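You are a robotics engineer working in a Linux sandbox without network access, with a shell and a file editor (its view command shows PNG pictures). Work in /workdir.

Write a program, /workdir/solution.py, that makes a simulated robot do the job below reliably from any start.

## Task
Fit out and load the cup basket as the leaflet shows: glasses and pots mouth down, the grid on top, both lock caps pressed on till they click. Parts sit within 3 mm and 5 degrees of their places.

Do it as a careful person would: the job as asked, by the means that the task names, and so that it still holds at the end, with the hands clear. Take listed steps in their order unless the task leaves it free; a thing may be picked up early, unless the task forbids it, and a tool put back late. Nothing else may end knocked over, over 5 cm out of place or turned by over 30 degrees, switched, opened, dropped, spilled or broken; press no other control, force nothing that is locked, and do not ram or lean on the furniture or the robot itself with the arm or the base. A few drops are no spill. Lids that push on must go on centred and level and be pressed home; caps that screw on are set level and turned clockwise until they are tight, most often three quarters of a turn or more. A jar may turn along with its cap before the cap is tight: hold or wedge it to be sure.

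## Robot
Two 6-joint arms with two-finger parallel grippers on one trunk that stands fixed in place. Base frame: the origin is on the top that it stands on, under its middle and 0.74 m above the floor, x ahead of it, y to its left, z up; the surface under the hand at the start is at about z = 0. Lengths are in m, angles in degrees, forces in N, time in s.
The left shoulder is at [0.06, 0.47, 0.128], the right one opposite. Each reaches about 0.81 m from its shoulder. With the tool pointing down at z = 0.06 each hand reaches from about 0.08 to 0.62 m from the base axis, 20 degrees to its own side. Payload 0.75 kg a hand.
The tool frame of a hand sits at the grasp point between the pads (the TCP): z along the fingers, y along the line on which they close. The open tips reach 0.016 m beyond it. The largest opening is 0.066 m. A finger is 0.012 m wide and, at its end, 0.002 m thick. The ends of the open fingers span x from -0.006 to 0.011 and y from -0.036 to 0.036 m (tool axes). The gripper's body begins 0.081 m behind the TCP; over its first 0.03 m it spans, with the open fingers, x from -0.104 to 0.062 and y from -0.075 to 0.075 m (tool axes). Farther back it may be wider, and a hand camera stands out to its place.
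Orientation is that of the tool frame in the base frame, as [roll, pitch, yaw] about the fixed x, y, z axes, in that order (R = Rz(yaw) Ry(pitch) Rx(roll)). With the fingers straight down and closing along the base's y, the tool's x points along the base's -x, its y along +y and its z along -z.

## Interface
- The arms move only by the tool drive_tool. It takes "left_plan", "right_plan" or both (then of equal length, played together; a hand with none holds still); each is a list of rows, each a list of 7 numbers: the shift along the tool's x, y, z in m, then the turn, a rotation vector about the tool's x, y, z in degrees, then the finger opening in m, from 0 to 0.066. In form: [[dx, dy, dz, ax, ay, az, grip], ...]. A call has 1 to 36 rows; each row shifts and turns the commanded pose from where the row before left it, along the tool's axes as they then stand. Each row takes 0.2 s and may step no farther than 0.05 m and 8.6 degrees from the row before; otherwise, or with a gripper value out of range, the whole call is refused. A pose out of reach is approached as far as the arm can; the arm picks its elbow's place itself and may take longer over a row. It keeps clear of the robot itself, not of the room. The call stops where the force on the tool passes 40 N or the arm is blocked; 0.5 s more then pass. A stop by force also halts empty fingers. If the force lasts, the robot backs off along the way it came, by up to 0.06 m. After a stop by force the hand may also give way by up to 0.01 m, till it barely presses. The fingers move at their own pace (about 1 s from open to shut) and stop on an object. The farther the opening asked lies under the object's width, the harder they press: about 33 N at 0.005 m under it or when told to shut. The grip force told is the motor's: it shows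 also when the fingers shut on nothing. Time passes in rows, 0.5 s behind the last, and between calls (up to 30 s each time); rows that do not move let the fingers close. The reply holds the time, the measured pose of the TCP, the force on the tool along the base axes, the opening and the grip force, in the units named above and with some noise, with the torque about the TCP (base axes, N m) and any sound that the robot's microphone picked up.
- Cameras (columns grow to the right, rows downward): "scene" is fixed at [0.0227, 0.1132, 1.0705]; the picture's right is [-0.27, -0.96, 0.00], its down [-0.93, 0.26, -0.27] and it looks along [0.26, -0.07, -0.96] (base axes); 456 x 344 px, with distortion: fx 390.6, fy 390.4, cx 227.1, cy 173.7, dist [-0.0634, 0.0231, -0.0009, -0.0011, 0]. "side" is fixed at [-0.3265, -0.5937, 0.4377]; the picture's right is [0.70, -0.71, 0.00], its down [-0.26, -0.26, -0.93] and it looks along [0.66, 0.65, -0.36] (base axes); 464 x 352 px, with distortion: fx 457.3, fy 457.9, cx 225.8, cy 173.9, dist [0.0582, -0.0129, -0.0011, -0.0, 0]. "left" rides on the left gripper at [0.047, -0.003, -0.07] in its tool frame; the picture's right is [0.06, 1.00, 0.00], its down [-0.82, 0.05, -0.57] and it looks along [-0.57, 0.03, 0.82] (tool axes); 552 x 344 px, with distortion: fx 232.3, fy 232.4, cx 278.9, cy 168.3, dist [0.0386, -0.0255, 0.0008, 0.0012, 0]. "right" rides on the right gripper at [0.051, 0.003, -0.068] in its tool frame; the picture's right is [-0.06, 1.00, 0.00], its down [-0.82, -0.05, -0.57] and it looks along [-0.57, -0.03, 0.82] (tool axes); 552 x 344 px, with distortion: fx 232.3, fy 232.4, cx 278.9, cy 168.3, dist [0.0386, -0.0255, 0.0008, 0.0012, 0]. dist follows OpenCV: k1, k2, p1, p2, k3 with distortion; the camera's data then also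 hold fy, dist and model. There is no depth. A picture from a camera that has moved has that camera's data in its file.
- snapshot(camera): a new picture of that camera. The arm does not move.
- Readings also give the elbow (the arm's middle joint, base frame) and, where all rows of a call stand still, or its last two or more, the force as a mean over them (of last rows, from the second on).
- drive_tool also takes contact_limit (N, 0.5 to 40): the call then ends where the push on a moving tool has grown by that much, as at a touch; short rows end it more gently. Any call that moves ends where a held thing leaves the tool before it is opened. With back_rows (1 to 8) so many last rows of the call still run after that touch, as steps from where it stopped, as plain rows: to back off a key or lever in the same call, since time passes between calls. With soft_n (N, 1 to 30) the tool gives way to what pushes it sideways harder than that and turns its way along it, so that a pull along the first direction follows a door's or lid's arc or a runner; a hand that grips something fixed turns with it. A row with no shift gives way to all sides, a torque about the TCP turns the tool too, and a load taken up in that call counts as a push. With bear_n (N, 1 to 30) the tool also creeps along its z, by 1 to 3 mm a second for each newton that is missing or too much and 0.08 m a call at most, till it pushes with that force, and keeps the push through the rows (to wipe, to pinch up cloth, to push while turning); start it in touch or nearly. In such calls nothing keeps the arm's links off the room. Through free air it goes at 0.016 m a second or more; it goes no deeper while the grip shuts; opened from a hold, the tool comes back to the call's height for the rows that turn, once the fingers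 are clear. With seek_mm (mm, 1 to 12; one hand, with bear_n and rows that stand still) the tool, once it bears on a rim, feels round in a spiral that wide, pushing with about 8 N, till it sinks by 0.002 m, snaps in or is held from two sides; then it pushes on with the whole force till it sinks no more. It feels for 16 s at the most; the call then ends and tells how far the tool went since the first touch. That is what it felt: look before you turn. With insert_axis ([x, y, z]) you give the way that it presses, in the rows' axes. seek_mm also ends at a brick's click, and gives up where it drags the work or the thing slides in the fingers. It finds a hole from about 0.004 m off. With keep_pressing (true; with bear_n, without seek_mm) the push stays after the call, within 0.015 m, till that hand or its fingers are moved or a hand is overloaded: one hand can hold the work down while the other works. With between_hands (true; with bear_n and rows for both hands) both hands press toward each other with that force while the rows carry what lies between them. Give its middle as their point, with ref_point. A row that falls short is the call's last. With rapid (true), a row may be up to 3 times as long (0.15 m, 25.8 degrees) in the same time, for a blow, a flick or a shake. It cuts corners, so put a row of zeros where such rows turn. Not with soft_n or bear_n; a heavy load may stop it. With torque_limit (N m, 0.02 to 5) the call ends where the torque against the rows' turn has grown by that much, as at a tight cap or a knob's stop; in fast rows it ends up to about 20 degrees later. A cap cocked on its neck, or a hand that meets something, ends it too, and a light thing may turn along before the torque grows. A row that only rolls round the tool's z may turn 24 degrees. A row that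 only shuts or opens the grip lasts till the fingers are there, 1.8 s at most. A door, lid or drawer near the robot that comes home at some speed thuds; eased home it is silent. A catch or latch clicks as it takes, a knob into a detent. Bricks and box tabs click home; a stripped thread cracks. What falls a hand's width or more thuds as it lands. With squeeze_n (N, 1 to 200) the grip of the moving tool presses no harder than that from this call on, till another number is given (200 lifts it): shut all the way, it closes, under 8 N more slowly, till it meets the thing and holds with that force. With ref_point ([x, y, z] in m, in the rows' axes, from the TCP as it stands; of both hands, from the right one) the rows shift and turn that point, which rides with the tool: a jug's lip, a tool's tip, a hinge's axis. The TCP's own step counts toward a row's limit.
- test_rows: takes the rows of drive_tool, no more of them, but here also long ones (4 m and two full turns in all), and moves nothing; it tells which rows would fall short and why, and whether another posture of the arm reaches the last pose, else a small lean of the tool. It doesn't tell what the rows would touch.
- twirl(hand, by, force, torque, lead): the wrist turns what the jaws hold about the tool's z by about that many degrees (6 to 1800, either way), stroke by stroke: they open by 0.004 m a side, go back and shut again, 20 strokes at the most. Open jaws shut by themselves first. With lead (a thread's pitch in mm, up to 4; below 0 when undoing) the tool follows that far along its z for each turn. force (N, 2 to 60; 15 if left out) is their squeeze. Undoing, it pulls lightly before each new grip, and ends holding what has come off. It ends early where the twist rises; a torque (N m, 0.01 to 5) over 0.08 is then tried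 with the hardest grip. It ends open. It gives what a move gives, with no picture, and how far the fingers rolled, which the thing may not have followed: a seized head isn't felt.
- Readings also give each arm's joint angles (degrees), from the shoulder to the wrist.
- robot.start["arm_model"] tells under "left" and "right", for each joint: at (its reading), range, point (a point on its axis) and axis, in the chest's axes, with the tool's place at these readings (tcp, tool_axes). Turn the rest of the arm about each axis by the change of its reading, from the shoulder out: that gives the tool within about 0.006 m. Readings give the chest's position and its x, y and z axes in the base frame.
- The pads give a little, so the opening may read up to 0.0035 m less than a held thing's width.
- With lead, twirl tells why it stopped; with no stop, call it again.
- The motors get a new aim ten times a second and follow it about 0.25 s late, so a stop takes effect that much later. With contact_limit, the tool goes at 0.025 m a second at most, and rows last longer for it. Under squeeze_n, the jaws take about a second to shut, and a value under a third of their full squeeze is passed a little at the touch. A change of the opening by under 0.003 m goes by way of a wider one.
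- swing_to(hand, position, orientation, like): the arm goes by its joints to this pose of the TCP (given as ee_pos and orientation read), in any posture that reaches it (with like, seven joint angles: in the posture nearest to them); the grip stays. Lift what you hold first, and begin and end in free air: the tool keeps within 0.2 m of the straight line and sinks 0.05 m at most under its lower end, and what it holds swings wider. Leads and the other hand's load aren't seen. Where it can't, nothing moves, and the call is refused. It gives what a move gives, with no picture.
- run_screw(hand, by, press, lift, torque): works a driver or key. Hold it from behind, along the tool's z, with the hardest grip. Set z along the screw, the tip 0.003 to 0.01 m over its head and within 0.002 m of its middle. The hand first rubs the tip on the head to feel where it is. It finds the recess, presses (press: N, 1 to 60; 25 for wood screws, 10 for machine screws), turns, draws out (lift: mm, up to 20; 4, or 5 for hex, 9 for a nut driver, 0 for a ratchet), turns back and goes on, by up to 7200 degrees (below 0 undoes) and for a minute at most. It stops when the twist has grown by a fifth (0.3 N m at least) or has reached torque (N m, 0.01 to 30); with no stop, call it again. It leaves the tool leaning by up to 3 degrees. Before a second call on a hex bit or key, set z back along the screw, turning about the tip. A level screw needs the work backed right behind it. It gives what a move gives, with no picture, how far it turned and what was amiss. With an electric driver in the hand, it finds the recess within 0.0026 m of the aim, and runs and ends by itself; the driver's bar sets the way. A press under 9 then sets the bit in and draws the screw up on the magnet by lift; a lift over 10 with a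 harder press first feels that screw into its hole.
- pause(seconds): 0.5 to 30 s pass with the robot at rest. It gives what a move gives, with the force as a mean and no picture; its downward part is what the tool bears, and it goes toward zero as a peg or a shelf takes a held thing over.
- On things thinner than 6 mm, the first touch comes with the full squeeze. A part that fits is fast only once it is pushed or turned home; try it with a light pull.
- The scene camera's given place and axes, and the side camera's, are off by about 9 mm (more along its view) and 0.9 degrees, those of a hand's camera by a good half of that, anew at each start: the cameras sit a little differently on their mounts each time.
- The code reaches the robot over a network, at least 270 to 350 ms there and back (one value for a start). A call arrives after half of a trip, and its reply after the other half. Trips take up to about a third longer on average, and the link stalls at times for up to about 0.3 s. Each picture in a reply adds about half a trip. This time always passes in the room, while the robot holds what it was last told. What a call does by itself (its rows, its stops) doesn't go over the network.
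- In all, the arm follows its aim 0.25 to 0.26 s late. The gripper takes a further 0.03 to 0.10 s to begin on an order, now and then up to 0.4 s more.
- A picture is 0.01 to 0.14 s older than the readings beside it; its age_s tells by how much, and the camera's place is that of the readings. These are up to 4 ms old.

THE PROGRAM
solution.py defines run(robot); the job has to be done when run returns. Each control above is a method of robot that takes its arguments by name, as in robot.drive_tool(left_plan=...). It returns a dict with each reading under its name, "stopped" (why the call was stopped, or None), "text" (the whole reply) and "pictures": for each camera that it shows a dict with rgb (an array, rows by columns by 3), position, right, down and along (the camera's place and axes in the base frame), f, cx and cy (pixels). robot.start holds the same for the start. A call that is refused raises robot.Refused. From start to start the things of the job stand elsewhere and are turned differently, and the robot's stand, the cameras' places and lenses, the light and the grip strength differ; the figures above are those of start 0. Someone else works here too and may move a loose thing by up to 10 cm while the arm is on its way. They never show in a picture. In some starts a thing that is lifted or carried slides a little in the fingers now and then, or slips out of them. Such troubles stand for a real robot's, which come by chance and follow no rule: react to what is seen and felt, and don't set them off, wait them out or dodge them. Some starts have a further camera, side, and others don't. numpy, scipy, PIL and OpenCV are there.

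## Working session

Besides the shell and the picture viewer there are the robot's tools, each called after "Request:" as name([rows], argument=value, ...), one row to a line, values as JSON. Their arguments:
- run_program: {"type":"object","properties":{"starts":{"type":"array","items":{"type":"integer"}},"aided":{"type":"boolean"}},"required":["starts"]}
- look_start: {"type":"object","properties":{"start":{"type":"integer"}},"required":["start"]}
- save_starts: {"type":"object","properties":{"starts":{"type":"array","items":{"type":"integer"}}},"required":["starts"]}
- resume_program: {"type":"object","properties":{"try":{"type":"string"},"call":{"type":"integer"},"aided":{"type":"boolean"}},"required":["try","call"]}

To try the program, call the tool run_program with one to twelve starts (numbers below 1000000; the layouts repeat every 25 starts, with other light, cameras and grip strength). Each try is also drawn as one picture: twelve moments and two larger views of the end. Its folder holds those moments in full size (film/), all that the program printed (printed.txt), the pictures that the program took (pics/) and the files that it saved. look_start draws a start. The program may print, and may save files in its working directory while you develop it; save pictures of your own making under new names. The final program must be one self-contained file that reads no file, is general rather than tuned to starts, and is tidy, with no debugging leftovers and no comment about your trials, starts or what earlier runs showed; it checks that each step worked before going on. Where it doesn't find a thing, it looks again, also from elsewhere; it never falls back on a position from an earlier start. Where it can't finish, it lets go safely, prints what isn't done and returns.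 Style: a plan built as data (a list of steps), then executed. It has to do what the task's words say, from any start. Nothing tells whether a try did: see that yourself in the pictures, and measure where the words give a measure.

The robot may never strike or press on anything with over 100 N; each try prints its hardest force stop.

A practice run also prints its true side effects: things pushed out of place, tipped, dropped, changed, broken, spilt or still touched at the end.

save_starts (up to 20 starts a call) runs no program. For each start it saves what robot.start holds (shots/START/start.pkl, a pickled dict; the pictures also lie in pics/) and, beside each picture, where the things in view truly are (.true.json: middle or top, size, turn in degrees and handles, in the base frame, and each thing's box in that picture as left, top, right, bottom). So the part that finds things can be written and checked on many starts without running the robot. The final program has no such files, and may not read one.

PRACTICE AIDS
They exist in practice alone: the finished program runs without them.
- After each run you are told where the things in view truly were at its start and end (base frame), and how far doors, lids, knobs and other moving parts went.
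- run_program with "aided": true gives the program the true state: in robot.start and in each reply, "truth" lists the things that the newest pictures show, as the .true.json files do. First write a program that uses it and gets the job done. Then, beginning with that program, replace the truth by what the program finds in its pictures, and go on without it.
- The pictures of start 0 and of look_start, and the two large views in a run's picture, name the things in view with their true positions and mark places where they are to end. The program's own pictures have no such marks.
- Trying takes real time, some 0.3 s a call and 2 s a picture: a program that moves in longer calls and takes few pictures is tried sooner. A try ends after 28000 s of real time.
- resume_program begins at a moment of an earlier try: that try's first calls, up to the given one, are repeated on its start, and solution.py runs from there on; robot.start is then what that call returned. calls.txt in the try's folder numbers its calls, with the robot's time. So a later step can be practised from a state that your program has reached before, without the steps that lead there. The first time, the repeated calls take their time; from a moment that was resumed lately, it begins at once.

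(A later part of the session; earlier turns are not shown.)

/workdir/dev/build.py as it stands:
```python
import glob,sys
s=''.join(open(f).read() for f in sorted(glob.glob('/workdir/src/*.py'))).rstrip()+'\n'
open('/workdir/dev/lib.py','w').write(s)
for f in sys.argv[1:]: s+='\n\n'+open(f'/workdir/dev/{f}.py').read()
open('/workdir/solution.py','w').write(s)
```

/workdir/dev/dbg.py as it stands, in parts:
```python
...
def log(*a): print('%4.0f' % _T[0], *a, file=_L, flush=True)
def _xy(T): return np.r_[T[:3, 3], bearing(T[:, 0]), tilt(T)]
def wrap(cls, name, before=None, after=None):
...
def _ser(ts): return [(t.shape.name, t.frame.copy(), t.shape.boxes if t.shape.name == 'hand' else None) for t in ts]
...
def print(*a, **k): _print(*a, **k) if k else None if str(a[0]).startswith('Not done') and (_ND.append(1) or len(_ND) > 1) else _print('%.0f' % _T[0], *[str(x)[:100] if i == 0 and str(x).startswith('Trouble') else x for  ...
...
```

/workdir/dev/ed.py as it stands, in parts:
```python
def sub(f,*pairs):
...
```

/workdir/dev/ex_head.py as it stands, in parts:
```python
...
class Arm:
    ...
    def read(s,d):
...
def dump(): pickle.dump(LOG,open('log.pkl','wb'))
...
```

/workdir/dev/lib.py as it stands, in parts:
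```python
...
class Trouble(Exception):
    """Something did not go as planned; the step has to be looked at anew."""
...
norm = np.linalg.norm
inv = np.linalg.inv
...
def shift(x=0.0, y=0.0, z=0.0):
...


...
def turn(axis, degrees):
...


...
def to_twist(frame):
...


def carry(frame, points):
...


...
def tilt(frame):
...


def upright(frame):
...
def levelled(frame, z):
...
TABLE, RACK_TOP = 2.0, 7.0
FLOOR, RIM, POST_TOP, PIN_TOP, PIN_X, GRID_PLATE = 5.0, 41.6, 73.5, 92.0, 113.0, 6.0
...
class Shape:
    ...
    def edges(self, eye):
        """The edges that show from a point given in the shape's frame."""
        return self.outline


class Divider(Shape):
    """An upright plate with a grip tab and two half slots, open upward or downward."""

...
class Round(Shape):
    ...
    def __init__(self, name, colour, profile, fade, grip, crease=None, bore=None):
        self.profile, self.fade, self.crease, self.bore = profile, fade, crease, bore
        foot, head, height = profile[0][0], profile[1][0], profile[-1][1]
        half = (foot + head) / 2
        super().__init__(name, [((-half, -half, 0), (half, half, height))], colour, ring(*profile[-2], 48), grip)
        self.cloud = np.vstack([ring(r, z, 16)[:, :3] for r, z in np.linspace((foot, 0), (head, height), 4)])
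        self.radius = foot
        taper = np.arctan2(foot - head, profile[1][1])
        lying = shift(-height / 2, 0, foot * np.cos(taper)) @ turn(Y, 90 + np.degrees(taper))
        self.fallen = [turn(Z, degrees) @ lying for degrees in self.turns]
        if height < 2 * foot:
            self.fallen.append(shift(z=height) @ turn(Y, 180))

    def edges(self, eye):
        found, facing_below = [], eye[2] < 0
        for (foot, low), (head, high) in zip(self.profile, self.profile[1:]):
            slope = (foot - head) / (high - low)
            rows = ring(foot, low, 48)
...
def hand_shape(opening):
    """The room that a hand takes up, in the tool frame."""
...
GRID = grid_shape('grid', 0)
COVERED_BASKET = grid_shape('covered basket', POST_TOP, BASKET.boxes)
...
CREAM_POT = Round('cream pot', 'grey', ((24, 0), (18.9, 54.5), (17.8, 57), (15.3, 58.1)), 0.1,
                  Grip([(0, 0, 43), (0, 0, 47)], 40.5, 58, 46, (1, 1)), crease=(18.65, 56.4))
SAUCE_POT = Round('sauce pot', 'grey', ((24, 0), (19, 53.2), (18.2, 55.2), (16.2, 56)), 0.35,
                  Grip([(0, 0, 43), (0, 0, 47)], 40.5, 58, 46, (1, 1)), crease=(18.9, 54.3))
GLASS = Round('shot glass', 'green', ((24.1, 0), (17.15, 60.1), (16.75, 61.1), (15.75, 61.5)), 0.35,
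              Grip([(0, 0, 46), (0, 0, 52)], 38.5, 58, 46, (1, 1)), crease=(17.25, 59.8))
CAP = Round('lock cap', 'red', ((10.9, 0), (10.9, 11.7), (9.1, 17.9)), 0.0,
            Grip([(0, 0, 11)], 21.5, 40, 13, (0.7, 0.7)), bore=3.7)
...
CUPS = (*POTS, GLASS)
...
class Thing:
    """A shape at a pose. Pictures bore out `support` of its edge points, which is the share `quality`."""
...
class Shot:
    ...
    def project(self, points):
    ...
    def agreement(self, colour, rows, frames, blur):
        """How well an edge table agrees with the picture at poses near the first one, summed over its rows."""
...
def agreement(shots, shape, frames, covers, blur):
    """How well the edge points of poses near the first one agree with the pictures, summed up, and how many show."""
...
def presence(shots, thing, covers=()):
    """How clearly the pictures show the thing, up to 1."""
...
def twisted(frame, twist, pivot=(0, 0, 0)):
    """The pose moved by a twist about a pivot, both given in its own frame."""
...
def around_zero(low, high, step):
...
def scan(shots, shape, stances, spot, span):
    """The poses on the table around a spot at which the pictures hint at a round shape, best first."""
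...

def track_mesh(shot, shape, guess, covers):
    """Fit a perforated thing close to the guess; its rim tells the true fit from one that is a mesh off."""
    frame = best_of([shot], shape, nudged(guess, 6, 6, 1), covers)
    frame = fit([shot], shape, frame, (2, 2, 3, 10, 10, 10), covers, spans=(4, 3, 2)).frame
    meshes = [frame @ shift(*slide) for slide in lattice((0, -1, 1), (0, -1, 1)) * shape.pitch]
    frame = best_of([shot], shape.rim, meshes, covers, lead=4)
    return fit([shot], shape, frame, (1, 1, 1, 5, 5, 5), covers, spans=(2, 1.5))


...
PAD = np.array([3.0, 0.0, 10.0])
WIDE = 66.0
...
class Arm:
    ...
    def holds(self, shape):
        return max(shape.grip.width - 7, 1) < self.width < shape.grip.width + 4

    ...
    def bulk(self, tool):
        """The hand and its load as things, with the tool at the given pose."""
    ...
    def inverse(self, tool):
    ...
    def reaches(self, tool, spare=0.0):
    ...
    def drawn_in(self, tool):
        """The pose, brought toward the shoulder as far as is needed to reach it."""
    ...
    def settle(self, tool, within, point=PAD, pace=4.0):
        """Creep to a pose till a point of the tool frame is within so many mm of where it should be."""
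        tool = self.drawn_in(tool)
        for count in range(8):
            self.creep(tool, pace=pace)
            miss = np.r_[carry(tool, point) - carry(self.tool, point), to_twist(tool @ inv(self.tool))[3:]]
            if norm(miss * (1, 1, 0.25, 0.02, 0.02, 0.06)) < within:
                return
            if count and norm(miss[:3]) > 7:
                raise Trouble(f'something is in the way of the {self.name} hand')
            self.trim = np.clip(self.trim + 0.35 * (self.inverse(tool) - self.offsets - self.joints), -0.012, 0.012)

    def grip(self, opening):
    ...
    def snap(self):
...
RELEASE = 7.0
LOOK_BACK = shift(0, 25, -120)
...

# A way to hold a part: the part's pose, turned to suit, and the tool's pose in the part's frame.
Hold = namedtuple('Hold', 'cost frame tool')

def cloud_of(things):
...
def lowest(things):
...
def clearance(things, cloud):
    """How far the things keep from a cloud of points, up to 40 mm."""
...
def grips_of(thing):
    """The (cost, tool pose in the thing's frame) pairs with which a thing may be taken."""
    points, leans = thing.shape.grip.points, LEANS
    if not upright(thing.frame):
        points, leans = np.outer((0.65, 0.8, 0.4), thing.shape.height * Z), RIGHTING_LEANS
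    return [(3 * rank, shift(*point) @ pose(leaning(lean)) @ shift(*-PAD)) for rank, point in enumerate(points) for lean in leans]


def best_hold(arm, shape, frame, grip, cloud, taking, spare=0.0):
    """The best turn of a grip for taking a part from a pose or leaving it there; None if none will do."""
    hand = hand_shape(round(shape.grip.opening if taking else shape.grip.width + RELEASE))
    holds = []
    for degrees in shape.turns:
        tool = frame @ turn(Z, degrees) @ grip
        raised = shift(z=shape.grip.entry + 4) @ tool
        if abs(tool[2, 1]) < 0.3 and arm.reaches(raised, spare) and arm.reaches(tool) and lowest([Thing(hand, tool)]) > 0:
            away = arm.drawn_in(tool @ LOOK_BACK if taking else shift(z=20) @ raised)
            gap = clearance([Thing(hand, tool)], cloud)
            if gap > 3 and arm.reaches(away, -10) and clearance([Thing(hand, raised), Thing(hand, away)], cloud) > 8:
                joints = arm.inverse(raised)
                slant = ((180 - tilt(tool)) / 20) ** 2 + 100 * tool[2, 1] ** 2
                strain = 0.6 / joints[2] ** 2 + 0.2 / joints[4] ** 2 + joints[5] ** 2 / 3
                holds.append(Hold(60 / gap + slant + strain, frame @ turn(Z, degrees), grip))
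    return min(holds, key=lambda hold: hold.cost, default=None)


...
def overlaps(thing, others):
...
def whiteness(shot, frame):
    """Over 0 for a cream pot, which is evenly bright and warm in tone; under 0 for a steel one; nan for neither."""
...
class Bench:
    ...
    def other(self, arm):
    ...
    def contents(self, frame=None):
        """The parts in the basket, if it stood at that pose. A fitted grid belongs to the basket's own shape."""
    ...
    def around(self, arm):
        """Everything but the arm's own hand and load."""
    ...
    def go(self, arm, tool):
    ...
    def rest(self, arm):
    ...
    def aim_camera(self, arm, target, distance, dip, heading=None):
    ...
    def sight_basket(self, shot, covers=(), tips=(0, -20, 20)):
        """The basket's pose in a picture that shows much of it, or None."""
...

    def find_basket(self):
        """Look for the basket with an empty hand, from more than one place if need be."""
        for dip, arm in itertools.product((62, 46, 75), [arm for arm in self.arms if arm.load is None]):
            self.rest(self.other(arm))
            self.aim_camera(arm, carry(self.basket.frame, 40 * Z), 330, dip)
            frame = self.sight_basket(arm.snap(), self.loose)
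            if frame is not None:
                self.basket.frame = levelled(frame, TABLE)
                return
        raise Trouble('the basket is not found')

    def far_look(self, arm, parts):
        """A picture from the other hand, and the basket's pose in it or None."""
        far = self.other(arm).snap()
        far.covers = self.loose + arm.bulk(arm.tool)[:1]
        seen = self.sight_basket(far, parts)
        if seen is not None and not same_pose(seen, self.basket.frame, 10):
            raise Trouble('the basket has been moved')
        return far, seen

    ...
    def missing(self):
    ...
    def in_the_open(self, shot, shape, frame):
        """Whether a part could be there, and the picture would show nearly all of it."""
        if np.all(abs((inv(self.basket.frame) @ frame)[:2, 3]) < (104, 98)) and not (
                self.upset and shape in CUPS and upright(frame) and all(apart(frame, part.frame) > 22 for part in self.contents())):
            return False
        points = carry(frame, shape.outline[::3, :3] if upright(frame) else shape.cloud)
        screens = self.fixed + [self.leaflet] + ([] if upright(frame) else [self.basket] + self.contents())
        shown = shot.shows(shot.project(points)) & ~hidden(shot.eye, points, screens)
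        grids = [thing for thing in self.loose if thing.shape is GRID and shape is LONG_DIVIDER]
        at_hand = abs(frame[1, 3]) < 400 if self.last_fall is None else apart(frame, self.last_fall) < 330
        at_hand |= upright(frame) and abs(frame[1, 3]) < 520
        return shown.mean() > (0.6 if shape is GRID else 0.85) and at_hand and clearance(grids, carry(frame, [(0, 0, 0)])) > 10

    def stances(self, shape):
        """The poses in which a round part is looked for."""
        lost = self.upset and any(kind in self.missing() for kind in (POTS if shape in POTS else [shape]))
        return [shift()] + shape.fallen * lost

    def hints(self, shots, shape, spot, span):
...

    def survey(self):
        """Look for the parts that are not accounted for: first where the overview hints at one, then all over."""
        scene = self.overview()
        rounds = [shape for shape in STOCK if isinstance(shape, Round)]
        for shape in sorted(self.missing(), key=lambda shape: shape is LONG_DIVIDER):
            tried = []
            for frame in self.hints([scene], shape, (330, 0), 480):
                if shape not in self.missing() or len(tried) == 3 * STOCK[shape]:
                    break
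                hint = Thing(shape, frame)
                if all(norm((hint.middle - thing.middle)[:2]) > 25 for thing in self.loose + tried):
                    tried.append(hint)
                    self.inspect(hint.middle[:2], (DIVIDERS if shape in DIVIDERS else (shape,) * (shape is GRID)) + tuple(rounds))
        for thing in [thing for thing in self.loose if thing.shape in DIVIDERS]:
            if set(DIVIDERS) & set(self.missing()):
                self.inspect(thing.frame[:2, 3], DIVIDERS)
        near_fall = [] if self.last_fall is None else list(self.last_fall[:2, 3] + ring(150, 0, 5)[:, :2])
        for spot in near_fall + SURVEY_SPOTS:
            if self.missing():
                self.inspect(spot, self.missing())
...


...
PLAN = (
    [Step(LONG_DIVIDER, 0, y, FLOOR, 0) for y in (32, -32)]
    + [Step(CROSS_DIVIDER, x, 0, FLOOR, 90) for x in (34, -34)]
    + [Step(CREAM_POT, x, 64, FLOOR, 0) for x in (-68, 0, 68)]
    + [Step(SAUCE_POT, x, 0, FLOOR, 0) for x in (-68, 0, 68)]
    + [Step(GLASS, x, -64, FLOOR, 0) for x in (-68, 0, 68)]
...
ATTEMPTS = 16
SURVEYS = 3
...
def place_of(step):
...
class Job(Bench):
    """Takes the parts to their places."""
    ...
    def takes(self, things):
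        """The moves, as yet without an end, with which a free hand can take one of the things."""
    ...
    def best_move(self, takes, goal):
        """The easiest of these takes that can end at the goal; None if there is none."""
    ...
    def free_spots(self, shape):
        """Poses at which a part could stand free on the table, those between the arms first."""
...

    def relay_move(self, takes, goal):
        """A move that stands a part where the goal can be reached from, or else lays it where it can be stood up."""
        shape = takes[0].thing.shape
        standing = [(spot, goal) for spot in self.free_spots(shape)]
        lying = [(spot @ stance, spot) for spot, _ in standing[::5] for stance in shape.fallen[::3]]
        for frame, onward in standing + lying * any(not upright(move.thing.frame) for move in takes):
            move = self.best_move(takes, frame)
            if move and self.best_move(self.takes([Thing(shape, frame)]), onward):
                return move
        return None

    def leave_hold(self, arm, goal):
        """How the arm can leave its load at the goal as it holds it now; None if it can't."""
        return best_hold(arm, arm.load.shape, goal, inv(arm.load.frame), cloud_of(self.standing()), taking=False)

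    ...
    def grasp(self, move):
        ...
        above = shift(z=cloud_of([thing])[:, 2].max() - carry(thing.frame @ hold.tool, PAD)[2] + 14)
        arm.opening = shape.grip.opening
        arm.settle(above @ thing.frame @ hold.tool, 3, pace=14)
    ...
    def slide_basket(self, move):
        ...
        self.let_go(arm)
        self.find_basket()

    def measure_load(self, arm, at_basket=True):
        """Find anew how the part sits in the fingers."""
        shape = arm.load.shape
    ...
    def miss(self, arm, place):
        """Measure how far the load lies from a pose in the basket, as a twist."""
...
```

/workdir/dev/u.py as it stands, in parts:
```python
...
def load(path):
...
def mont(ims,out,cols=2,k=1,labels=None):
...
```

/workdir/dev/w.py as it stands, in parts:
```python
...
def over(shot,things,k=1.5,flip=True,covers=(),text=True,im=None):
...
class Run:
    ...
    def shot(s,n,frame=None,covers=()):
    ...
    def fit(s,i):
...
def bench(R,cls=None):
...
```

```bash
cd /workdir && awk '$1+0>=1188 && $1+0<=1197' runs/033_start93/log.txt | cut -c1-170;echo; awk '$1+0>=1308 && $1+0<=1317' runs/033_start93/log.txt | cut -c1-170; echo; awk '$1+0>=1088 && $1+0<=1097' runs/033_start94/log.txt | cut -c1-170; echo;  awk '$1+0>=852 && $1+0<=860' runs/033_start78/log.txt | cut -c1-170; cat dev/dbg.py | head -70
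```

```text
1192     fit#755 found_near shot glass[212] 59/66 [  1.5  -0.1   2.4 -18.7  -5.9  -0. ]
1192     fit#756 found_near shot glass[212] 60/66 [  0.   -0.2  -0.6 -18.7  -5.5  -0. ]
1195      creep left [  2.9   1.6  -9.5  15.  -16.5  -3. ] F [0.9 0.3 0.3] trim [-0.  0.  0. -0. -0.  0.]
1196      creep left [  2.6   0.   -9.9  13.  -17.5   6.1] F [-0.3  0.1 -3. ] trim [ -1.    4.8  -1.3  12.   -2.9 -11.9]
1196 TROUBLE something is in the way of the left hand

1310     fit#819 track_mesh basket[233] 130/147 [ 0.1 -0.1  0.3  2.1  2.3  0.7]
1310     fit#821 sight_basket basket.rim[233] 114/123 
1310     fit#822 found_near basket[234] 0/0 grid[234] 153/162 [ 0.   0.   0.   0.   0.   0.   0.1 -0.  -0.   0.1 -0.9  0.3]
1310     fit#823 found_near basket[234] 0/0 grid[234] 153/162 [ 0.   0.   0.   0.   0.   0.   0.1 -0.  -0.   0.1 -0.9  0.3]
1310    go left [304.1  -2.4 150.8] [ -62.   46.   46.   -3.   84. -151.]
1313     fit#824 found_near basket[235] 0/0 grid[235] 159/162 [ 0.   0.   0.   0.   0.   0.  -0.   0.1  0.  -1.6  0.2 -0.7]
1313     fit#825 found_near basket[235] 0/0 grid[235] 159/162 [ 0.   0.   0.   0.   0.   0.  -0.   0.1  0.  -1.6  0.2 -0.7]
1315      creep left [ -0.1  -0.1  -4.1   9.6 -13.6   5.5] F [ 2.7 -5.3  0. ] trim [-0.  0. -0.  0. -0. -0.]
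1316      creep left [ -0.1   0.3  -7.9   9.5 -12.    0.1] F [ 1.6 -6.1 -2.8] trim [-0.2  6.2  6.3  0.4 -5.8  2.1]
1316 TROUBLE something is in the way of the left hand

1090     fit#828 track_mesh basket[225] 140/157 [ 0.1  1.4  0.1  3.   2.4 -0.3]
1090     fit#830 sight_basket basket.rim[225] 140/156 
1090     fit#831 found_near basket[226] 0/0 grid[226] 116/119 [ 0.   0.   0.   0.   0.   0.   0.  -0.   0.1  1.7 -3.4  1.1]
1090     fit#832 found_near basket[226] 0/0 grid[226] 116/119 [ 0.   0.   0.   0.   0.   0.   0.  -0.   0.1  1.7 -3.4  1.1]
1090    go left [407.3  -1.9 144.7] [-50.  40.  38. -12.  76.  39.]
1093     fit#833 found_near basket[227] 0/0 grid[227] 113/119 [ 0.   0.   0.   0.   0.   0.   0.   0.   0.  -0.5  0.1 -0. ]
1093     fit#834 found_near basket[227] 0/0 grid[227] 113/119 [ 0.   0.   0.   0.   0.   0.   0.   0.   0.  -0.5  0.1 -0. ]
1095      creep left [ 0.3 -1.4 -5.6 -7.7 13.6  3. ] F [ 5.4 -9.7 -0.7] trim [ 0.   0.1  0.1 -0.4 -0.1  0.4]
1096      creep left [ 0.5 -1.4 -6.9 -4.8  8.1  2.8] F [  7.5 -10.9  -1.3] trim [ 1.3  4.8  3.1 -2.1 -3.2  3.6]
1096 TROUBLE something is in the way of the left hand

 855     fit#481 track_mesh basket[170] 272/320 [ 1.  -1.2 -0.1  1.1 -0.6 -5.8]
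 855     fit#483 sight_basket basket.rim[170] 211/234 
 855     fit#484 found_near basket[169] 85/92 sauce pot[169] 54/73 sauce pot[170] 37/42 [-0.  -0.   0.2  2.6  3.8  4.2 -0.  -0.   0.3  3.8  0.2  0. ]
 855     fit#485 found_near basket[169] 87/94 sauce pot[169] 54/73 sauce pot[170] 37/42 [-0.1 -0.   0.2  2.6  3.9  4.2  0.  -0.   0.3  3.7 20.2 -0. ]
 858      creep right [-1.7  0.5 -5.2 -1.3  5.4  5.1] F [1.5 2.1 1.5] trim [-0. -0. -0. -0.  0.  0.]
 859      creep right [ 0.7  0.5  7.2  2.1 -4.3 -5.2] F [-5.1 -7.  -2.8] trim [-0.3 -0.1 -5.7 -0.8  4.   0.3]
 859 TROUBLE something is in the way of the right hand
import os, pickle, time, traceback
np.set_printoptions(precision=1, suppress=True, linewidth=200)
_L = open('log.txt', 'w'); _T = [0]; _SH = []; _FITS = []
def log(*a): print('%4.0f' % _T[0], *a, file=_L, flush=True)
def _xy(T): return np.r_[T[:3, 3], bearing(T[:, 0]), tilt(T)]
def wrap(cls, name, before=None, after=None):
    f = cls[name] if isinstance(cls, dict) else getattr(cls, name, None)
    if f is None: return
    def g(*a, **k):
        if before: before(*a, **k)
        r = f(*a, **k)
        if after: after(r, *a, **k)
        return r
    if isinstance(cls, dict): cls[name] = g
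    else: setattr(cls, name, g)
def _note(r, s, reply):
    _T[0] = reply.get('time', _T[0]); s.force = np.array(reply[s.name + '_force'])
    for l in reply.get('text', '').split('\n'):
        if s.name == 'left' and any(w in l for w in ('sound', 'click', 'thud', 'heard')): log('HEARD', l[:200])
    if reply.get('stopped'): log('STOP', s.name, reply['stopped'], _xy(s.tool), s.force, s.width)
wrap(Arm, 'note', after=_note)
def _shot(r, s, picture, frame=None):
    s.n = len(_SH); _SH.append({k: v for k, v in picture.items() if k != 'rgb'}); os.makedirs('sh', exist_ok=True)
    cv2.imwrite(f'sh/{s.n}.jpg', picture['rgb'][:, :, ::-1], [cv2.IMWRITE_JPEG_QUALITY, 97, cv2.IMWRITE_JPEG_SAMPLING_FACTOR, cv2.IMWRITE_JPEG_SAMPLING_FACTOR_444])
    _SH[-1]['frame'] = s.frame
wrap(Shot, '__init__', after=_shot)
wrap(Arm, 'snap', after=lambda r, s: _SH[r.n].update(arm=s.name, mount=s.mount, width=s.width, joints=s.joints))
def _ser(ts): return [(t.shape.name, t.frame.copy(), t.shape.boxes if t.shape.name == 'hand' else None) for t in ts]
def _fit(r, sightings, slack, spans):
    who = [f.name for f in traceback.extract_stack()[:-1] if f.name not in ('g', '<listcomp>', '<genexpr>', '<lambda>', 'fit', 'measure', 'refined')][-1]
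    nm = lambda s: s.name + '.rim' * (isinstance(s, Perforated) and not s.holes)
    _FITS.append(dict(who=who, t=_T[0], slack=slack, S=[(s.n, s.frame.copy(), _ser(list(s.covers) + list(c)), nm(shape), at(r[0] * 0), at(r[0]), a, b) for (s, shape, at, c), a, b in zip(sightings, r[1], r[2])]))
    if who not in ('basket_guesses','identify') and not (who == 'track_mesh' and len(spans) == 2):
        log('    fit#%d' % (len(_FITS) - 1), who, ' '.join('%s[%d] %d/%d' % (x[3], x[0], x[6], x[7]) for x in _FITS[-1]['S']), r[0] if slack[0] > .01 else '')
wrap(globals(), 'adjust', after=_fit)
wrap(Trouble, '__init__', before=lambda s, m: log('TROUBLE', m))
wrap(Arm, 'settle', after=lambda r, s, tool, *a, **k: log('   settle', s.name, to_twist(inv(tool) @ s.tool), 'F', s.force))
wrap(Arm, 'grip', after=lambda r, s, o: log('   grip', s.name, o, '%.1f' % s.width, 'F', s.force))
wrap(Bench, 'go', before=lambda s, a, t: log('   go', a.name, t[:3, 3], np.degrees(a.inverse(t)).round()))
wrap(Bench, 'calibrate', after=lambda r, s: log('CAL', [(1000 * a.offsets).round() for a in s.arms], _xy(s.basket.frame), 'leaflet', _xy(s.leaflet.frame), s.scene_error[:2, 3]))
wrap(Bench, 'survey', after=lambda r, s, *a: log('MAP', '; '.join('%s %s %.2f' % (t.shape.name, _xy(t.frame)[:4].round(), t.quality) for t in s.loose), 'missing', [m.name for m in s.missing()]))
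wrap(Job, 'advance', before=lambda s, st: log('STEP', st.shape.name, st[1:], 'cpu %.0f' % time.process_time()))
wrap(Job, 'grasp', before=lambda s, m: log('  pick', m.arm.name, m.thing.shape.name, _xy(m.take.frame), 'lean %.0f' % (180 - tilt(m.take.tool)), 'at', carry(m.take.tool, PAD), 'cost %.1f' % m.cost))
wrap(Arm, 'creep', after=lambda r, s, *t, **k: log('     creep', s.name, to_twist(inv(t[-1] @ s.load.frame) @ s.tool @ s.load.frame) if s.load else to_twist(inv(t[-1]) @ s.tool), 'F', s.force, 'trim', 1000 * s.trim))
wrap(Job, 'slide_basket', before=lambda s, m: (log('SLIDE', (m.leave.frame - m.take.frame)[:2, 3]), print('slide', (m.leave.frame - m.take.frame)[:2, 3].round())))
wrap(Job, 'set_down', before=lambda s, a, f: log('RELAY', a.name, f[:3, 3]))
wrap(Arm, 'follow', after=lambda r, s, tools: len(tools) == 1 and traceback.extract_stack()[-3].name == 'press' and log('   press', to_twist(inv(tools[0]) @ s.tool), 'z %.1f' % s.tool[2, 3], 'F', s.force, 'w %.1f' % s.width))
wrap(Job, 'miss', after=lambda r, s, a, p: log('  miss', r, 'F', a.force, 'pad', carry(inv(a.load.frame), PAD), 'w %.1f' % a.width))
wrap(globals(), 'sits_right', after=lambda r, st, f: log('  CHECK', st.shape.name, to_twist(inv(place_of(st)) @ f), r))
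wrap(globals(), 'presence', after=lambda r, s, t, *c: traceback.extract_stack()[-3].name != 'identify' and log('    presence', t.shape.name, '%.2f' % r))
_print = print
_ND = []
def print(*a, **k): _print(*a, **k) if k else None if str(a[0]).startswith('Not done') and (_ND.append(1) or len(_ND) > 1) else _print('%.0f' % _T[0], *[str(x)[:100] if i == 0 and str(x).startswith('Trouble') else x for i, x in enumerate(a)])
_run = run
def run(robot):
    try: _run(robot)
    except Exception: log(traceback.format_exc()); print('' if 'Trouble' in traceback.format_exc()[-200:] else traceback.format_exc()[-350:])
    finally:
        pickle.dump((_SH, _FITS), open('fits.pkl', 'wb')); print('end t=%.0f cpu=%.0f shots=%d' % (_T[0], time.process_time(), len(_SH)))
```

```bash
cd /workdir
cat dev/t4.py; cat dev/ed.py; cat > dev/r1.py <<'E'
from w import *
R=Run('033_start80');J=bench(R)
S=R.fit(356);J.basket.frame=S[0][3]
for st in PLAN[:6]: J.fitted[st]=Thing(st.shape,place_of(st))
shots=[]
for n in (108,109,110,111,112):
    sh=R.shot(n);f=J.sight_basket(sh)
    print(n,None if f is None else to_twist(inv(J.basket.frame)@f))
    if f is not None: sh.frame=J.basket.frame@inv(f)@sh.frame;shots.append(sh)
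shape=CREAM_POT
def perches(shape):
    return [shift(z=z)@turn(Z,h)@turn(Y,l)@shift(z=-shape.height/2) for z in (36,66) for l in range(0,181,20) for h in np.arange(0,360,20/max(np.sin(np.radians(l)),.05))]
P=perches(shape);print(len(P))
covers=[J.basket]+J.contents()
t=time.time()
H=list(itertools.islice(scan(shots[:1],shape,P,J.basket.frame[:2,3],100),400));print(len(H),time.time()-t)
out=[]
for f in H:
    ray=Thing(shape,f).middle-shots[0].eye;ray/=norm(ray)
    fr=[shift(*ray*d)@f for d in around_zero(-30,30,2)]
    sc,n=agreement(shots,shape,fr,[],1.5);out.append((sc.max()/n,fr[sc.argmax()]))
print(time.time()-t)
idx=np.argsort([-o[0] for o in out]);T=[]
for i in idx:
    s,f=out[i]
    if overlaps(Thing(shape,f),J.contents()): continue
    th=fit(shots,shape,f,(3,3,3,150,150,.01),covers,spans=(4,3,2,1.5),pivot=(0,0,29));T.append(th)
    print(i,'%.2f q %.2f p %.2f'%(s,th.quality,presence(shots,th,covers)),th.support,carry(inv(J.basket.frame),th.middle),(inv(J.basket.frame)@th.frame)[:3,2],[round(whiteness(s,th.frame),1) for s in shots])
    if len(T)==20: break
print(time.time()-t)
b=max(T,key=lambda t:t.quality*presence(shots,t,covers))
mont([over(s,[b],1.3,covers=covers) for s in shots[:4]],'v/a.png',2)
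pickle.dump(b.frame,open('dev/r1.pkl','wb'))
E
./py dev/r1.py
```

```text
_pick = Job.pick; _todo = [CREAM_POT, SAUCE_POT, GLASS, CAP]
def _p(job, move):
    _pick(job, move); a = move.arm; shape = move.thing.shape
    if shape in _todo and upright(move.thing.frame):
        _todo.remove(shape); rng = np.random.default_rng(int(job.home[0] * 100) + len(_todo))
        for k in range(20):
            d = rng.uniform(0, 6.3); T = shift(z=rng.uniform(10, 50) if shape in CUPS else 12) @ pose(spin(np.r_[np.cos(d), np.sin(d), 0] * .85) @ a.tool[:3, :3], a.tool[:3, 3])
            if a.reaches(T) and clearance(a.bulk(T), cloud_of(job.around(a))) > 15 and lowest(a.bulk(T)) > 12: job.go(a, T); break
        a.grip(WIDE); log('DROP', shape.name, a.tool[:3, 3]); raise Trouble('test drop ' + shape.name)
Job.pick = _p
wrap(Bench, 'detect', after=lambda r, s, sh, spot, shapes: s.upset and log('DETECT', [x.n for x in sh], np.array(spot), '; '.join('%s %s %.2f' % (t.shape.name, _xy(t.frame).round(), t.quality) for t in s.loose if not upright(t.frame) or t.shape is CAP), 'missing', [m.name for m in s.missing()]))
def sub(f,*pairs):
    import glob
    p=glob.glob(f'/workdir/src/{f}_*.py')[0] if len(f)==1 else f;s=open(p).read()
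    for a,b in zip(pairs[::2],pairs[1::2]):
        if isinstance(a,tuple):
            assert s.count(a[0])==1,(s.count(a[0]),a[0]);i=s.index(a[0]);j=s.index(a[1],i+1);s=s[:i]+b+s[j:]
        else:
            assert s.count(a)==1,(s.count(a),a);s=s.replace(a,b)
    open(p,'w').write(s)
108 [-0.28  0.57 -0.05  4.   -0.01 -0.54]
109 [-0.24  1.1   0.43  4.68 -5.64 -1.15]
110 [ 0.6   0.53 -0.05  0.41 -2.04 -1.82]
111 [ 0.02  0.01 -0.    0.73 -0.58 -0.07]
112 [-0.27 -0.08 -0.15  2.75 -2.93 -3.06]
216
400 5.187912464141846
6.448596239089966
1 0.65 q 0.59 p 0.68 266 [65.1  55.34 43.09] [ 0.68  0.48 -0.55] [np.float64(1.8), np.float64(6.5), np.float64(3.2), np.float64(-7.7), np.float64(4.3)]
87 0.60 q 0.54 p 0.60 241 [67.43 55.23 46.72] [ 0.47  0.5  -0.73] [np.float64(-4.8), np.float64(5.9), np.float64(1.3), np.float64(2.4), np.float64(3.5)]
9 0.57 q 0.56 p 0.59 251 [65.08 55.54 44.04] [ 0.78  0.21 -0.59] [np.float64(2.2), np.float64(6.8), np.float64(3.9), np.float64(-13.0), np.float64(7.2)]
2 0.57 q 0.62 p 0.67 267 [61.71 53.47 43.82] [-0.67 -0.36  0.65] [np.float64(3.2), np.float64(7.3), np.float64(6.3), np.float64(0.4), np.float64(7.8)]
17 0.57 q 0.36 p 0.53 162 [64.53 60.21 52.6 ] [ 0.76  0.44 -0.47] [np.float64(-18.0), np.float64(2.6), np.float64(-2.1), np.float64(-18.9), np.float64(-6.7)]
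47 0.52 q 0.57 p 0.59 252 [65.05 55.53 43.95] [ 0.78  0.2  -0.59] [np.float64(2.2), np.float64(6.8), np.float64(3.9), np.float64(-12.3), np.float64(7.2)]
219 0.52 q 0.46 p 0.47 123 [-56.55 -58.07  29.72] [0.02 0.99 0.1 ] [np.float64(-12.5), nan, np.float64(-13.3), nan, nan]
42 0.52 q 0.39 p 0.49 171 [62.51 49.88 48.35] [-0.9   0.23 -0.37] [np.float64(1.2), np.float64(7.3), np.float64(7.5), np.float64(-13.1), np.float64(7.8)]
3 0.52 q 0.51 p 0.60 219 [62.92 52.45 45.26] [-0.61 -0.39  0.69] [np.float64(3.1), np.float64(7.3), np.float64(6.0), np.float64(1.0), np.float64(7.1)]
31 0.50 q 0.38 p 0.48 145 [59.94 52.64 51.55] [-0.7  -0.12 -0.7 ] [np.float64(4.3), np.float64(7.0), np.float64(6.7), np.float64(-12.8), np.float64(6.7)]
106 0.48 q 0.54 p 0.56 243 [64.84 56.24 42.9 ] [ 0.74  0.58 -0.34] [np.float64(-0.4), np.float64(6.9), np.float64(4.3), np.float64(-12.0), np.float64(5.3)]
226 0.47 q 0.35 p 0.45 163 [62.24 47.16 45.21] [-0.84 -0.06  0.54] [np.float64(-12.0), np.float64(5.0), np.float64(2.8), nan, np.float64(4.5)]
82 0.47 q 0.34 p 0.48 157 [59.79 56.74 41.87] [-0.36 -0.58  0.73] [np.float64(-13.7), np.float64(7.6), np.float64(4.2), np.float64(-14.0), np.float64(7.0)]
391 0.47 q 0.56 p 0.40 145 [ 69.62 -50.93  36.07] [ 0.92  0.14 -0.36] [np.float64(-21.8), np.float64(-20.2), nan, nan, nan]
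38 0.47 q 0.38 p 0.45 181 [63.97 57.38 49.06] [-0.76 -0.41  0.5 ] [np.float64(-13.2), np.float64(5.9), np.float64(1.9), np.float64(-19.2), np.float64(1.4)]
112 0.45 q 0.43 p 0.44 139 [  8.34 -67.9   34.86] [ 0.01 -0.99  0.16] [nan, np.float64(-17.8), nan, nan, np.float64(-14.4)]
383 0.44 q 0.47 p 0.46 195 [60.66 53.49 44.14] [-0.96 -0.19  0.23] [np.float64(-0.4), np.float64(7.3), np.float64(7.0), np.float64(-12.3), np.float64(7.3)]
138 0.44 q 0.55 p 0.42 172 [ 74.88 -59.89  35.67] [-0.04  0.98  0.21] [np.float64(-18.2), np.float64(-17.9), nan, np.float64(-17.1), nan]
186 0.44 q 0.39 p 0.43 157 [ -1.02 -66.72  44.39] [ 0.08 -0.97  0.22] [nan, nan, np.float64(-10.8), nan, nan]
284 0.44 q 0.53 p 0.47 160 [-61.83 -59.83  37.3 ] [-0.02  0.98  0.2 ] [nan, np.float64(-16.8), np.float64(-23.3), nan, np.float64(-11.7)]
7.185992002487183
```

```bash
cd /workdir && cat > dev/r2.py <<'E'
exec(open('dev/r1.py').read().split('def perches')[0])
covers=[J.basket]+J.contents()
f0=pickle.load(open('dev/r1.pkl','rb'))
ims=[]
def crop(s,th,k=5,h=45):
    im=over(s,[th],k,covers=covers,flip=False,text=False);c=(s.project(th.middle)*k).astype(int)
    im=cv2.copyMakeBorder(im,h*k,h*k,h*k,h*k,0);return im[c[1]+20*k//2:c[1]+(2*h-10)*k,c[0]+10*k:c[0]+(2*h-10)*k][::-1,::-1].copy()
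for f in (f0,f0@shift(z=58)@turn(X,180)):
    for i in range(6):
        th=fit(shots,shape,f,(3,3,3,150,150,.01),covers,spans=(4,3,2,1.5),pivot=(0,0,29));f=th.frame
        print('q %.2f p %.2f'%(th.quality,presence(shots,th,covers)),th.support,carry(inv(J.basket.frame),th.middle),(inv(J.basket.frame)@th.frame)[:3,2])
    ims+=[crop(s,th,4) for s in shots]
mont(ims,'v/a.png',5)
E
./py dev/r2.py
```

```text
108 [-0.28  0.57 -0.05  4.   -0.01 -0.54]
109 [-0.24  1.1   0.43  4.68 -5.64 -1.15]
110 [ 0.6   0.53 -0.05  0.41 -2.04 -1.82]
111 [ 0.02  0.01 -0.    0.73 -0.58 -0.07]
112 [-0.27 -0.08 -0.15  2.75 -2.93 -3.06]
q 0.90 p 0.69 353 [60.58 54.38 41.72] [-0.73 -0.34  0.59]
q 0.90 p 0.69 353 [60.58 54.38 41.7 ] [-0.73 -0.34  0.59]
q 0.90 p 0.69 353 [60.57 54.39 41.69] [-0.73 -0.34  0.59]
q 0.91 p 0.69 354 [60.58 54.39 41.69] [-0.73 -0.34  0.59]
q 0.91 p 0.69 354 [60.58 54.39 41.7 ] [-0.73 -0.34  0.59]
q 0.91 p 0.69 355 [60.58 54.39 41.7 ] [-0.73 -0.34  0.59]
q 0.56 p 0.64 242 [65.44 54.86 46.6 ] [ 0.72  0.38 -0.58]
q 0.57 p 0.63 247 [65.48 54.8  46.75] [ 0.72  0.38 -0.58]
q 0.58 p 0.65 252 [65.39 55.13 46.33] [ 0.71  0.39 -0.58]
q 0.61 p 0.65 269 [65.33 55.38 45.93] [ 0.7   0.4  -0.59]
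q 0.60 p 0.65 266 [65.25 55.68 45.43] [ 0.7   0.41 -0.59]
q 0.60 p 0.65 267 [65.23 55.75 45.27] [ 0.69  0.42 -0.59]
```

View /workdir/v/a.png

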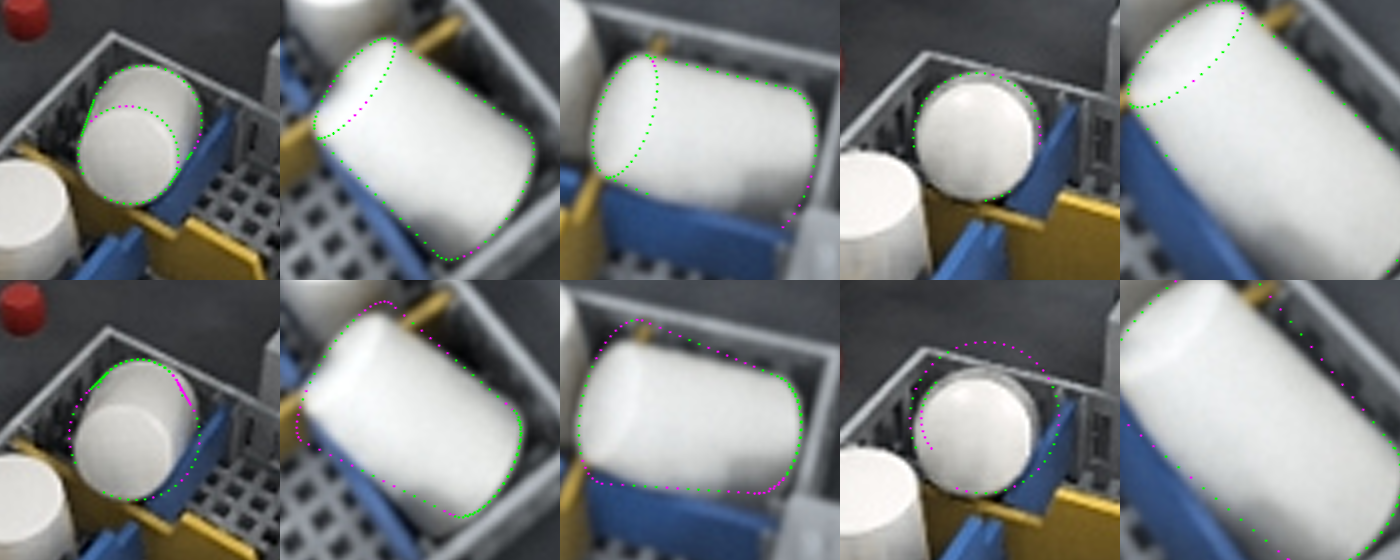

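```bash
cd /workdir && cat > dev/e1.py <<'E'
from ed import sub
sub('d',"return max(shape.grip.width - 7, 1) < self.width < shape.grip.width + 4","return max(shape.grip.width - 7, 1) < self.width < 1.17 * shape.grip.width + 3.5",
 "if count and norm(miss[:3]) > 7:","if count and norm(miss[:3]) > max(16 - 2 * count, 7):")
sub('c',"def track_mesh(",'''def find_tumbled(shots, shape, spot, others):
    """Find a round shape that may rest any way up among other things, from pictures of several sides."""
    def refined(frame):
        for _ in range(3):
            thing = fit(shots, shape, frame, (3, 3, 3, 150, 150, 0.01), others, (4, 3, 2, 1.5), middle)
            frame = thing.frame
        thing.quality *= presence(shots, thing, others) * min(thing.support / 30 / len(shots), 1)
        return thing

    middle, options = shape.height / 2 * Z, []
    stances = [shift(z=height) @ turn(Z, heading) @ turn(Y, lean) @ shift(*-middle) for height in (36, 70)
               for lean in range(0, 181, 20) for heading in np.arange(0, 360, 20 / max(np.sin(np.radians(lean)), 0.05))]
    for shot in shots[-2:]:
        for frame in itertools.islice(scan([shot], shape, stances, spot, 100), 600):
            ray = carry(frame, middle) - shot.eye
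            frames = [shift(*ray / norm(ray) * depth) @ frame for depth in around_zero(-30, 30, 2)]
            scores, count = agreement(shots, shape, frames, (), 1.5)
            options.append((scores.max() / max(count, 30 * len(shots)), Thing(shape, frames[scores.argmax()])))
    rounds = [other.middle for other in others if isinstance(other.shape, Round)]
    frames = (thing.frame for _, thing in sorted(options, key=lambda option: -option[0])
              if all(norm(thing.middle - taken) > 32 for taken in rounds))
    return max((refined(twisted(frame, np.r_[0, 0, 0, flip * Y], middle))
                for frame in itertools.islice(frames, 20) for flip in (0, 1000 * np.pi)),
               key=lambda thing: thing.quality, default=Thing(shape, shift(), 0))


def track_mesh(''')
sub('f',("    def find_basket(self):","    def far_look("),'''    def basket_views(self):
        """Pictures from the empty hands, from one place after another, each with the basket's pose in it."""
        for dip, arm in itertools.product((62, 46, 75), [arm for arm in self.arms if arm.load is None]):
            self.rest(self.other(arm))
            self.aim_camera(arm, carry(self.basket.frame, 40 * Z), 330, dip)
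            shot = arm.snap()
            frame = self.sight_basket(shot, self.loose)
            if frame is not None:
                yield shot, frame

    def find_basket(self):
        for _, frame in self.basket_views():
            self.basket.frame = levelled(frame, TABLE)
            return
        raise Trouble('the basket is not found')

''',
("        if np.all(abs((inv(self.basket.frame) @ frame)[:2, 3]) < (104, 98)) and not (","        points = carry(frame, shape.outline[::3"),
'''        place = abs((inv(self.basket.frame) @ frame)[:3, 3])
        on_grid = np.all(place[:2] < (124, 90)) and not overlaps(Thing(shape, frame), self.contents())
        if not (on_grid if place[2] > POST_TOP else np.any(place[:2] > (104, 98))):
            return False
''',
"        return [shift()] + shape.fallen * lost\n",'''        levels = (0, POST_TOP + GRID_PLATE) if lost and self.basket.shape is COVERED_BASKET else (0,)
        return [shift(z=level) @ stance for level in levels for stance in [shift()] + shape.fallen * lost]
''',
"    def survey(self):",'''    def rummage(self):
        """Look for the missing cups in the basket, however they may have fallen into it."""
        shapes, shots = [shape for shape in CUPS if shape in self.missing()], []
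        for shot, frame in self.basket_views() if shapes else ():
            shot.frame = self.basket.frame @ inv(frame) @ shot.frame
            shots.append(shot)
        for shape in shapes if len(shots) > 2 else ():
            thing = find_tumbled(shots, shape, self.basket.frame[:2, 3], [self.basket] + self.contents() + self.loose)
            if thing.quality > 0.33 and not overlaps(thing, self.contents() + self.loose):
                self.loose.append(thing)

    def survey(self):''')
sub('g',("    def relay_move(","    def leave_hold("),'''    def relay_move(self, takes, goal):
        """A move that stands a part where the goal can be reached from. A fallen part is stood up first, by way of its side if need be."""
        shape, fallen = takes[0].thing.shape, [move for move in takes if not upright(move.thing.frame)]
        spots = list(self.free_spots(shape))
        options = [(spot, spot if fallen else goal) for spot in spots]
        options += [(spot @ stance, spot) for spot in spots[::5] for stance in shape.fallen[::3] if fallen]
        for frame, onward in options:
            move = self.best_move(fallen or takes, frame)
            if move and self.best_move(self.takes([Thing(shape, frame)]), onward):
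                return move
        return None

''',
"        self.find_basket()\n        if self.doubted is not None:","        self.find_basket()\n        if self.upset:\n            self.rummage()\n        if self.doubted is not None:",
"arm.opening = shape.grip.opening","arm.opening = hold.opening")
sub('e',"# A way to hold a part: the part's pose, turned to suit, and the tool's pose in the part's frame.\nHold = namedtuple('Hold', 'cost frame tool')",
"# A way to hold a part: the part's pose, turned to suit, the tool's pose in the part's frame, and the fingers' opening.\nHold = namedtuple('Hold', 'cost frame tool opening')",
"np.outer((0.65, 0.8, 0.4), thing","np.outer((0.65, 0.8, 0.4, 0.2), thing",
("    hand = hand_shape(round(shape.grip.opening if taking","    return min(holds"),'''    openings, holds = [shape.width_at(carry(grip, PAD)) + RELEASE], []
    if taking:
        openings = [shape.grip.opening] + [openings[0] - 2] * (shape in CUPS and tilt(frame) > 4)
    for degrees, opening in itertools.product(shape.turns, openings):
        hand, tool = hand_shape(round(opening)), frame @ turn(Z, degrees) @ grip
        raised = shift(z=shape.grip.entry + 4) @ tool
        if abs(tool[2, 1]) < 0.3 and arm.reaches(raised, spare) and arm.reaches(tool) and lowest([Thing(hand, tool)]) > 0:
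            away = arm.drawn_in(tool @ LOOK_BACK if taking else shift(z=20) @ raised)
            gap = clearance([Thing(hand, tool)], cloud)
            if gap > 3 and arm.reaches(away, -10) and clearance([Thing(hand, raised), Thing(hand, away)], cloud) > 8:
                joints = arm.inverse(raised)
                slant = ((180 - tilt(tool)) / 20) ** 2 + 100 * tool[2, 1] ** 2
                strain = 0.6 / joints[2] ** 2 + 0.2 / joints[4] ** 2 + joints[5] ** 2 / 3
                holds.append(Hold(60 / gap + openings[0] - opening + slant + strain, frame @ turn(Z, degrees), grip, opening))
''')
sub('b','''        """The edges that show from a point given in the shape's frame."""
        return self.outline
''','''        """The edges that show from a point given in the shape's frame."""
        return self.outline

    def width_at(self, point):
        return self.grip.width
''','''            self.fallen.append(shift(z=height) @ turn(Y, 180))
''','''            self.fallen.append(shift(z=height) @ turn(Y, 180))

    def width_at(self, point):
        radii, heights = zip(*self.profile)
        return 2 * np.interp(point[2], heights, radii) + 0.5
''')
E
./py dev/e1.py && python3 dev/build.py dbg && cat > dev/r3.py <<'E'
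exec(open('dev/r1.py').read().split('def perches')[0])
for shape in CUPS:
    t=time.time();th=find_tumbled(shots[::-1],shape,J.basket.frame[:2,3],[J.basket]+J.contents());print(shape.name,time.time()-t,th.quality,carry(inv(J.basket.frame),th.middle),th.frame[:3,2])
    if shape is CREAM_POT: pot=th
J.loose=[t for t in J.map if t.shape in (SAUCE_POT,GLASS,CAP,GRID)]+[pot]
t=time.time();T=J.takes([pot]);print(time.time()-t)
for m in sorted(T,key=lambda m:m.cost): print(m.arm.name,'%.1f'%m.cost,carry(m.take.tool,PAD),180-tilt(m.take.tool),m.take.opening)
m=J.relay_move(T,J.basket.frame@place_of(PLAN[6]));print(time.time()-t,m.cost,xyy(m.leave.frame),180-tilt(m.take.tool))
E
./py dev/r3.py
```

```text
108 [-0.28  0.57 -0.05  4.   -0.01 -0.54]
109 [-0.24  1.1   0.43  4.68 -5.64 -1.15]
110 [ 0.6   0.53 -0.05  0.41 -2.04 -1.82]
111 [ 0.02  0.01 -0.    0.73 -0.58 -0.07]
112 [-0.27 -0.08 -0.15  2.75 -2.93 -3.06]
cream pot 18.49407935142517 0.6264614297868893 [60.58 54.39 41.69] [-0.32  0.74  0.59]
sauce pot 18.313542366027832 0.5968499851398288 [60.26 54.17 42.18] [-0.31  0.75  0.58]
shot glass 10.649372100830078 0.011983960386581581 [  0.82 -70.13  25.44] [ 0.99 -0.   -0.1 ]Traceback (most recent call last):
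  File "/workdir/dev/r3.py", line 6, in <module>
    t=time.time();T=J.takes([pot]);print(time.time()-t)
                    ~~~~~~~^^^^^^^
  File "/workdir/dev/lib.py", line 1469, in takes
    holds = [(cost, best_hold(arm, thing.shape, thing.frame, grip, cloud, taking=True)) for cost, grip in grips_of(thing)]
                    ~~~~~~~~~^^^^^^^^^^^^^^^^^^^^^^^^^^^^^^^^^^^^^^^^^^^^^^^^^^^^^^^^^
  File "/workdir/dev/lib.py", line 1008, in best_hold
    openings = [shape.grip.opening] + [openings[0] - 2] * (shape in CUPS and tilt(frame) > 4)
                                      ~~~~~~~~~~~~~~~~~~^~~~~~~~~~~~~~~~~~~~~~~~~~~~~~~~~~~~~
TypeError: can't multiply sequence by non-int of type 'numpy.bool'
```

```bash
cd /workdir && cat > dev/e1.py <<'E'
from ed import sub
sub('e',("    openings, holds = [shape.width_at","    for degrees, opening in"),'''    width, holds = shape.width_at(carry(grip, PAD)), []
    openings = [shape.grip.opening if taking else width + RELEASE]
    if taking and shape in CUPS and tilt(frame) > 4:
        openings.append(width + 5)
''')
E
./py dev/e1.py && python3 dev/build.py dbg && sed -i 's/^for shape in CUPS:/for shape in CUPS[:1]:/' dev/r3.py && ./py dev/r3.py; cat dev/build.py dev/t5.py
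```

```text
108 [-0.28  0.57 -0.05  4.   -0.01 -0.54]
109 [-0.24  1.1   0.43  4.68 -5.64 -1.15]
110 [ 0.6   0.53 -0.05  0.41 -2.04 -1.82]
111 [ 0.02  0.01 -0.    0.73 -0.58 -0.07]
112 [-0.27 -0.08 -0.15  2.75 -2.93 -3.06]
cream pot 18.26325488090515 0.6264614297868893 [60.58 54.39 41.69] [-0.32  0.74  0.59]
0.18845534324645996
right 13.8 [ 0.    0.   46.48] 65.0 58
left 14.5 [ 0.    0.   46.48] 45.0 58
right 14.5 [ 0.    0.   46.48] 54.999999999999986 58
right 14.6 [ 0.    0.   37.77] 54.999999999999986 58
right 14.8 [ 0.    0.   46.48] 54.999999999999986 58
left 15.4 [ 0.    0.   37.77] 45.0 58
right 15.7 [ 0.    0.   46.48] 45.0 58
right 16.1 [ 0.    0.   37.77] 45.0 58
right 16.3 [ 0.    0.   37.77] 45.0 58
right 20.6 [ 0.    0.   46.48] 45.0 58
1.10465669631958 23.00106682657991 [110.  60.   2.  60.   0.] 45.0
import glob,sys
s=''.join(open(f).read() for f in sorted(glob.glob('/workdir/src/*.py'))).rstrip()+'\n'
open('/workdir/dev/lib.py','w').write(s)
for f in sys.argv[1:]: s+='\n\n'+open(f'/workdir/dev/{f}.py').read()
open('/workdir/solution.py','w').write(s)
PLAN = [s for s in PLAN if s.shape in (GRID, CAP)]
```

```bash
cd /workdir && cat > dev/t6.py <<'E'
_deliver = Job.deliver; _todo = [PLAN[i] for i in (6, 8, 10, 12, 14)]; ATTEMPTS = 12; SURVEYS = 1
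def _d(job, a, step, hold):
    if step not in _todo: return _deliver(job, a, step, hold)
    _todo.remove(step); rng = np.random.default_rng(int(job.home[0] * 100) + len(_todo))
    for k in range(50):
        d = rng.uniform(0, 6.3); r = rng.uniform(12, 38) if step.shape in CUPS else rng.uniform(40, 80)
        F = shift(r * np.cos(d), r * np.sin(d), step.shape.grip.entry + rng.uniform(24, 45) if step.shape in CUPS else 25) @ hold.frame; T = F @ hold.tool
        if a.reaches(T) and clearance(a.bulk(T), cloud_of(job.around(a))) > 6 and np.all(abs((inv(job.basket.frame) @ F)[:2, 3]) < (90, 82 if step.shape in CUPS else 50)): job.go(a, T); break
    a.grip(a.width + 6); log('DROP', step.shape.name, (inv(job.basket.frame) @ F)[:3, 3]); a.grip(WIDE); raise Trouble('test drop ' + step.shape.name)
Job.deliver = _d
wrap(Bench, 'detect', after=lambda r, s, sh, spot, shapes: s.upset and log('DETECT', [x.n for x in sh], np.array(spot), '; '.join('%s %s %.2f' % (t.shape.name, _xy(t.frame).round(), t.quality) for t in s.loose if not upright(t.frame) or t.shape is CAP), 'missing', [m.name for m in s.missing()]))
E
python3 - <<'E'
p='/workdir/dev/dbg.py';s=open(p).read()
s=s.replace("if who not in ('basket_guesses','identify')","if who == 'find_tumbled': _FITS.pop(); return\n    if who not in ('basket_guesses','identify')")
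s=s.replace("_print = print\n","""def _tumb(r, shots, shape, spot, others):
    _FITS.append(dict(who='tumbled', shots=[(s.n, s.frame.copy()) for s in shots], shape=shape.name, others=_ser(others), frame=r.frame, q=r.quality))
    log('TUMBLED #%d' % (len(_FITS) - 1), shape.name, [s.n for s in shots], 'q %.2f' % r.quality, carry(inv(others[0].frame), r.middle), 'tilt %.0f' % tilt(r.frame))
wrap(globals(), 'find_tumbled', after=_tumb)
_print = print
""").replace("traceback.extract_stack()[-3].name != 'identify'","traceback.extract_stack()[-3].name not in ('identify', 'refined')")
open(p,'w').write(s)
E
python3 dev/build.py dbg t6
```

```text
(no output)
```

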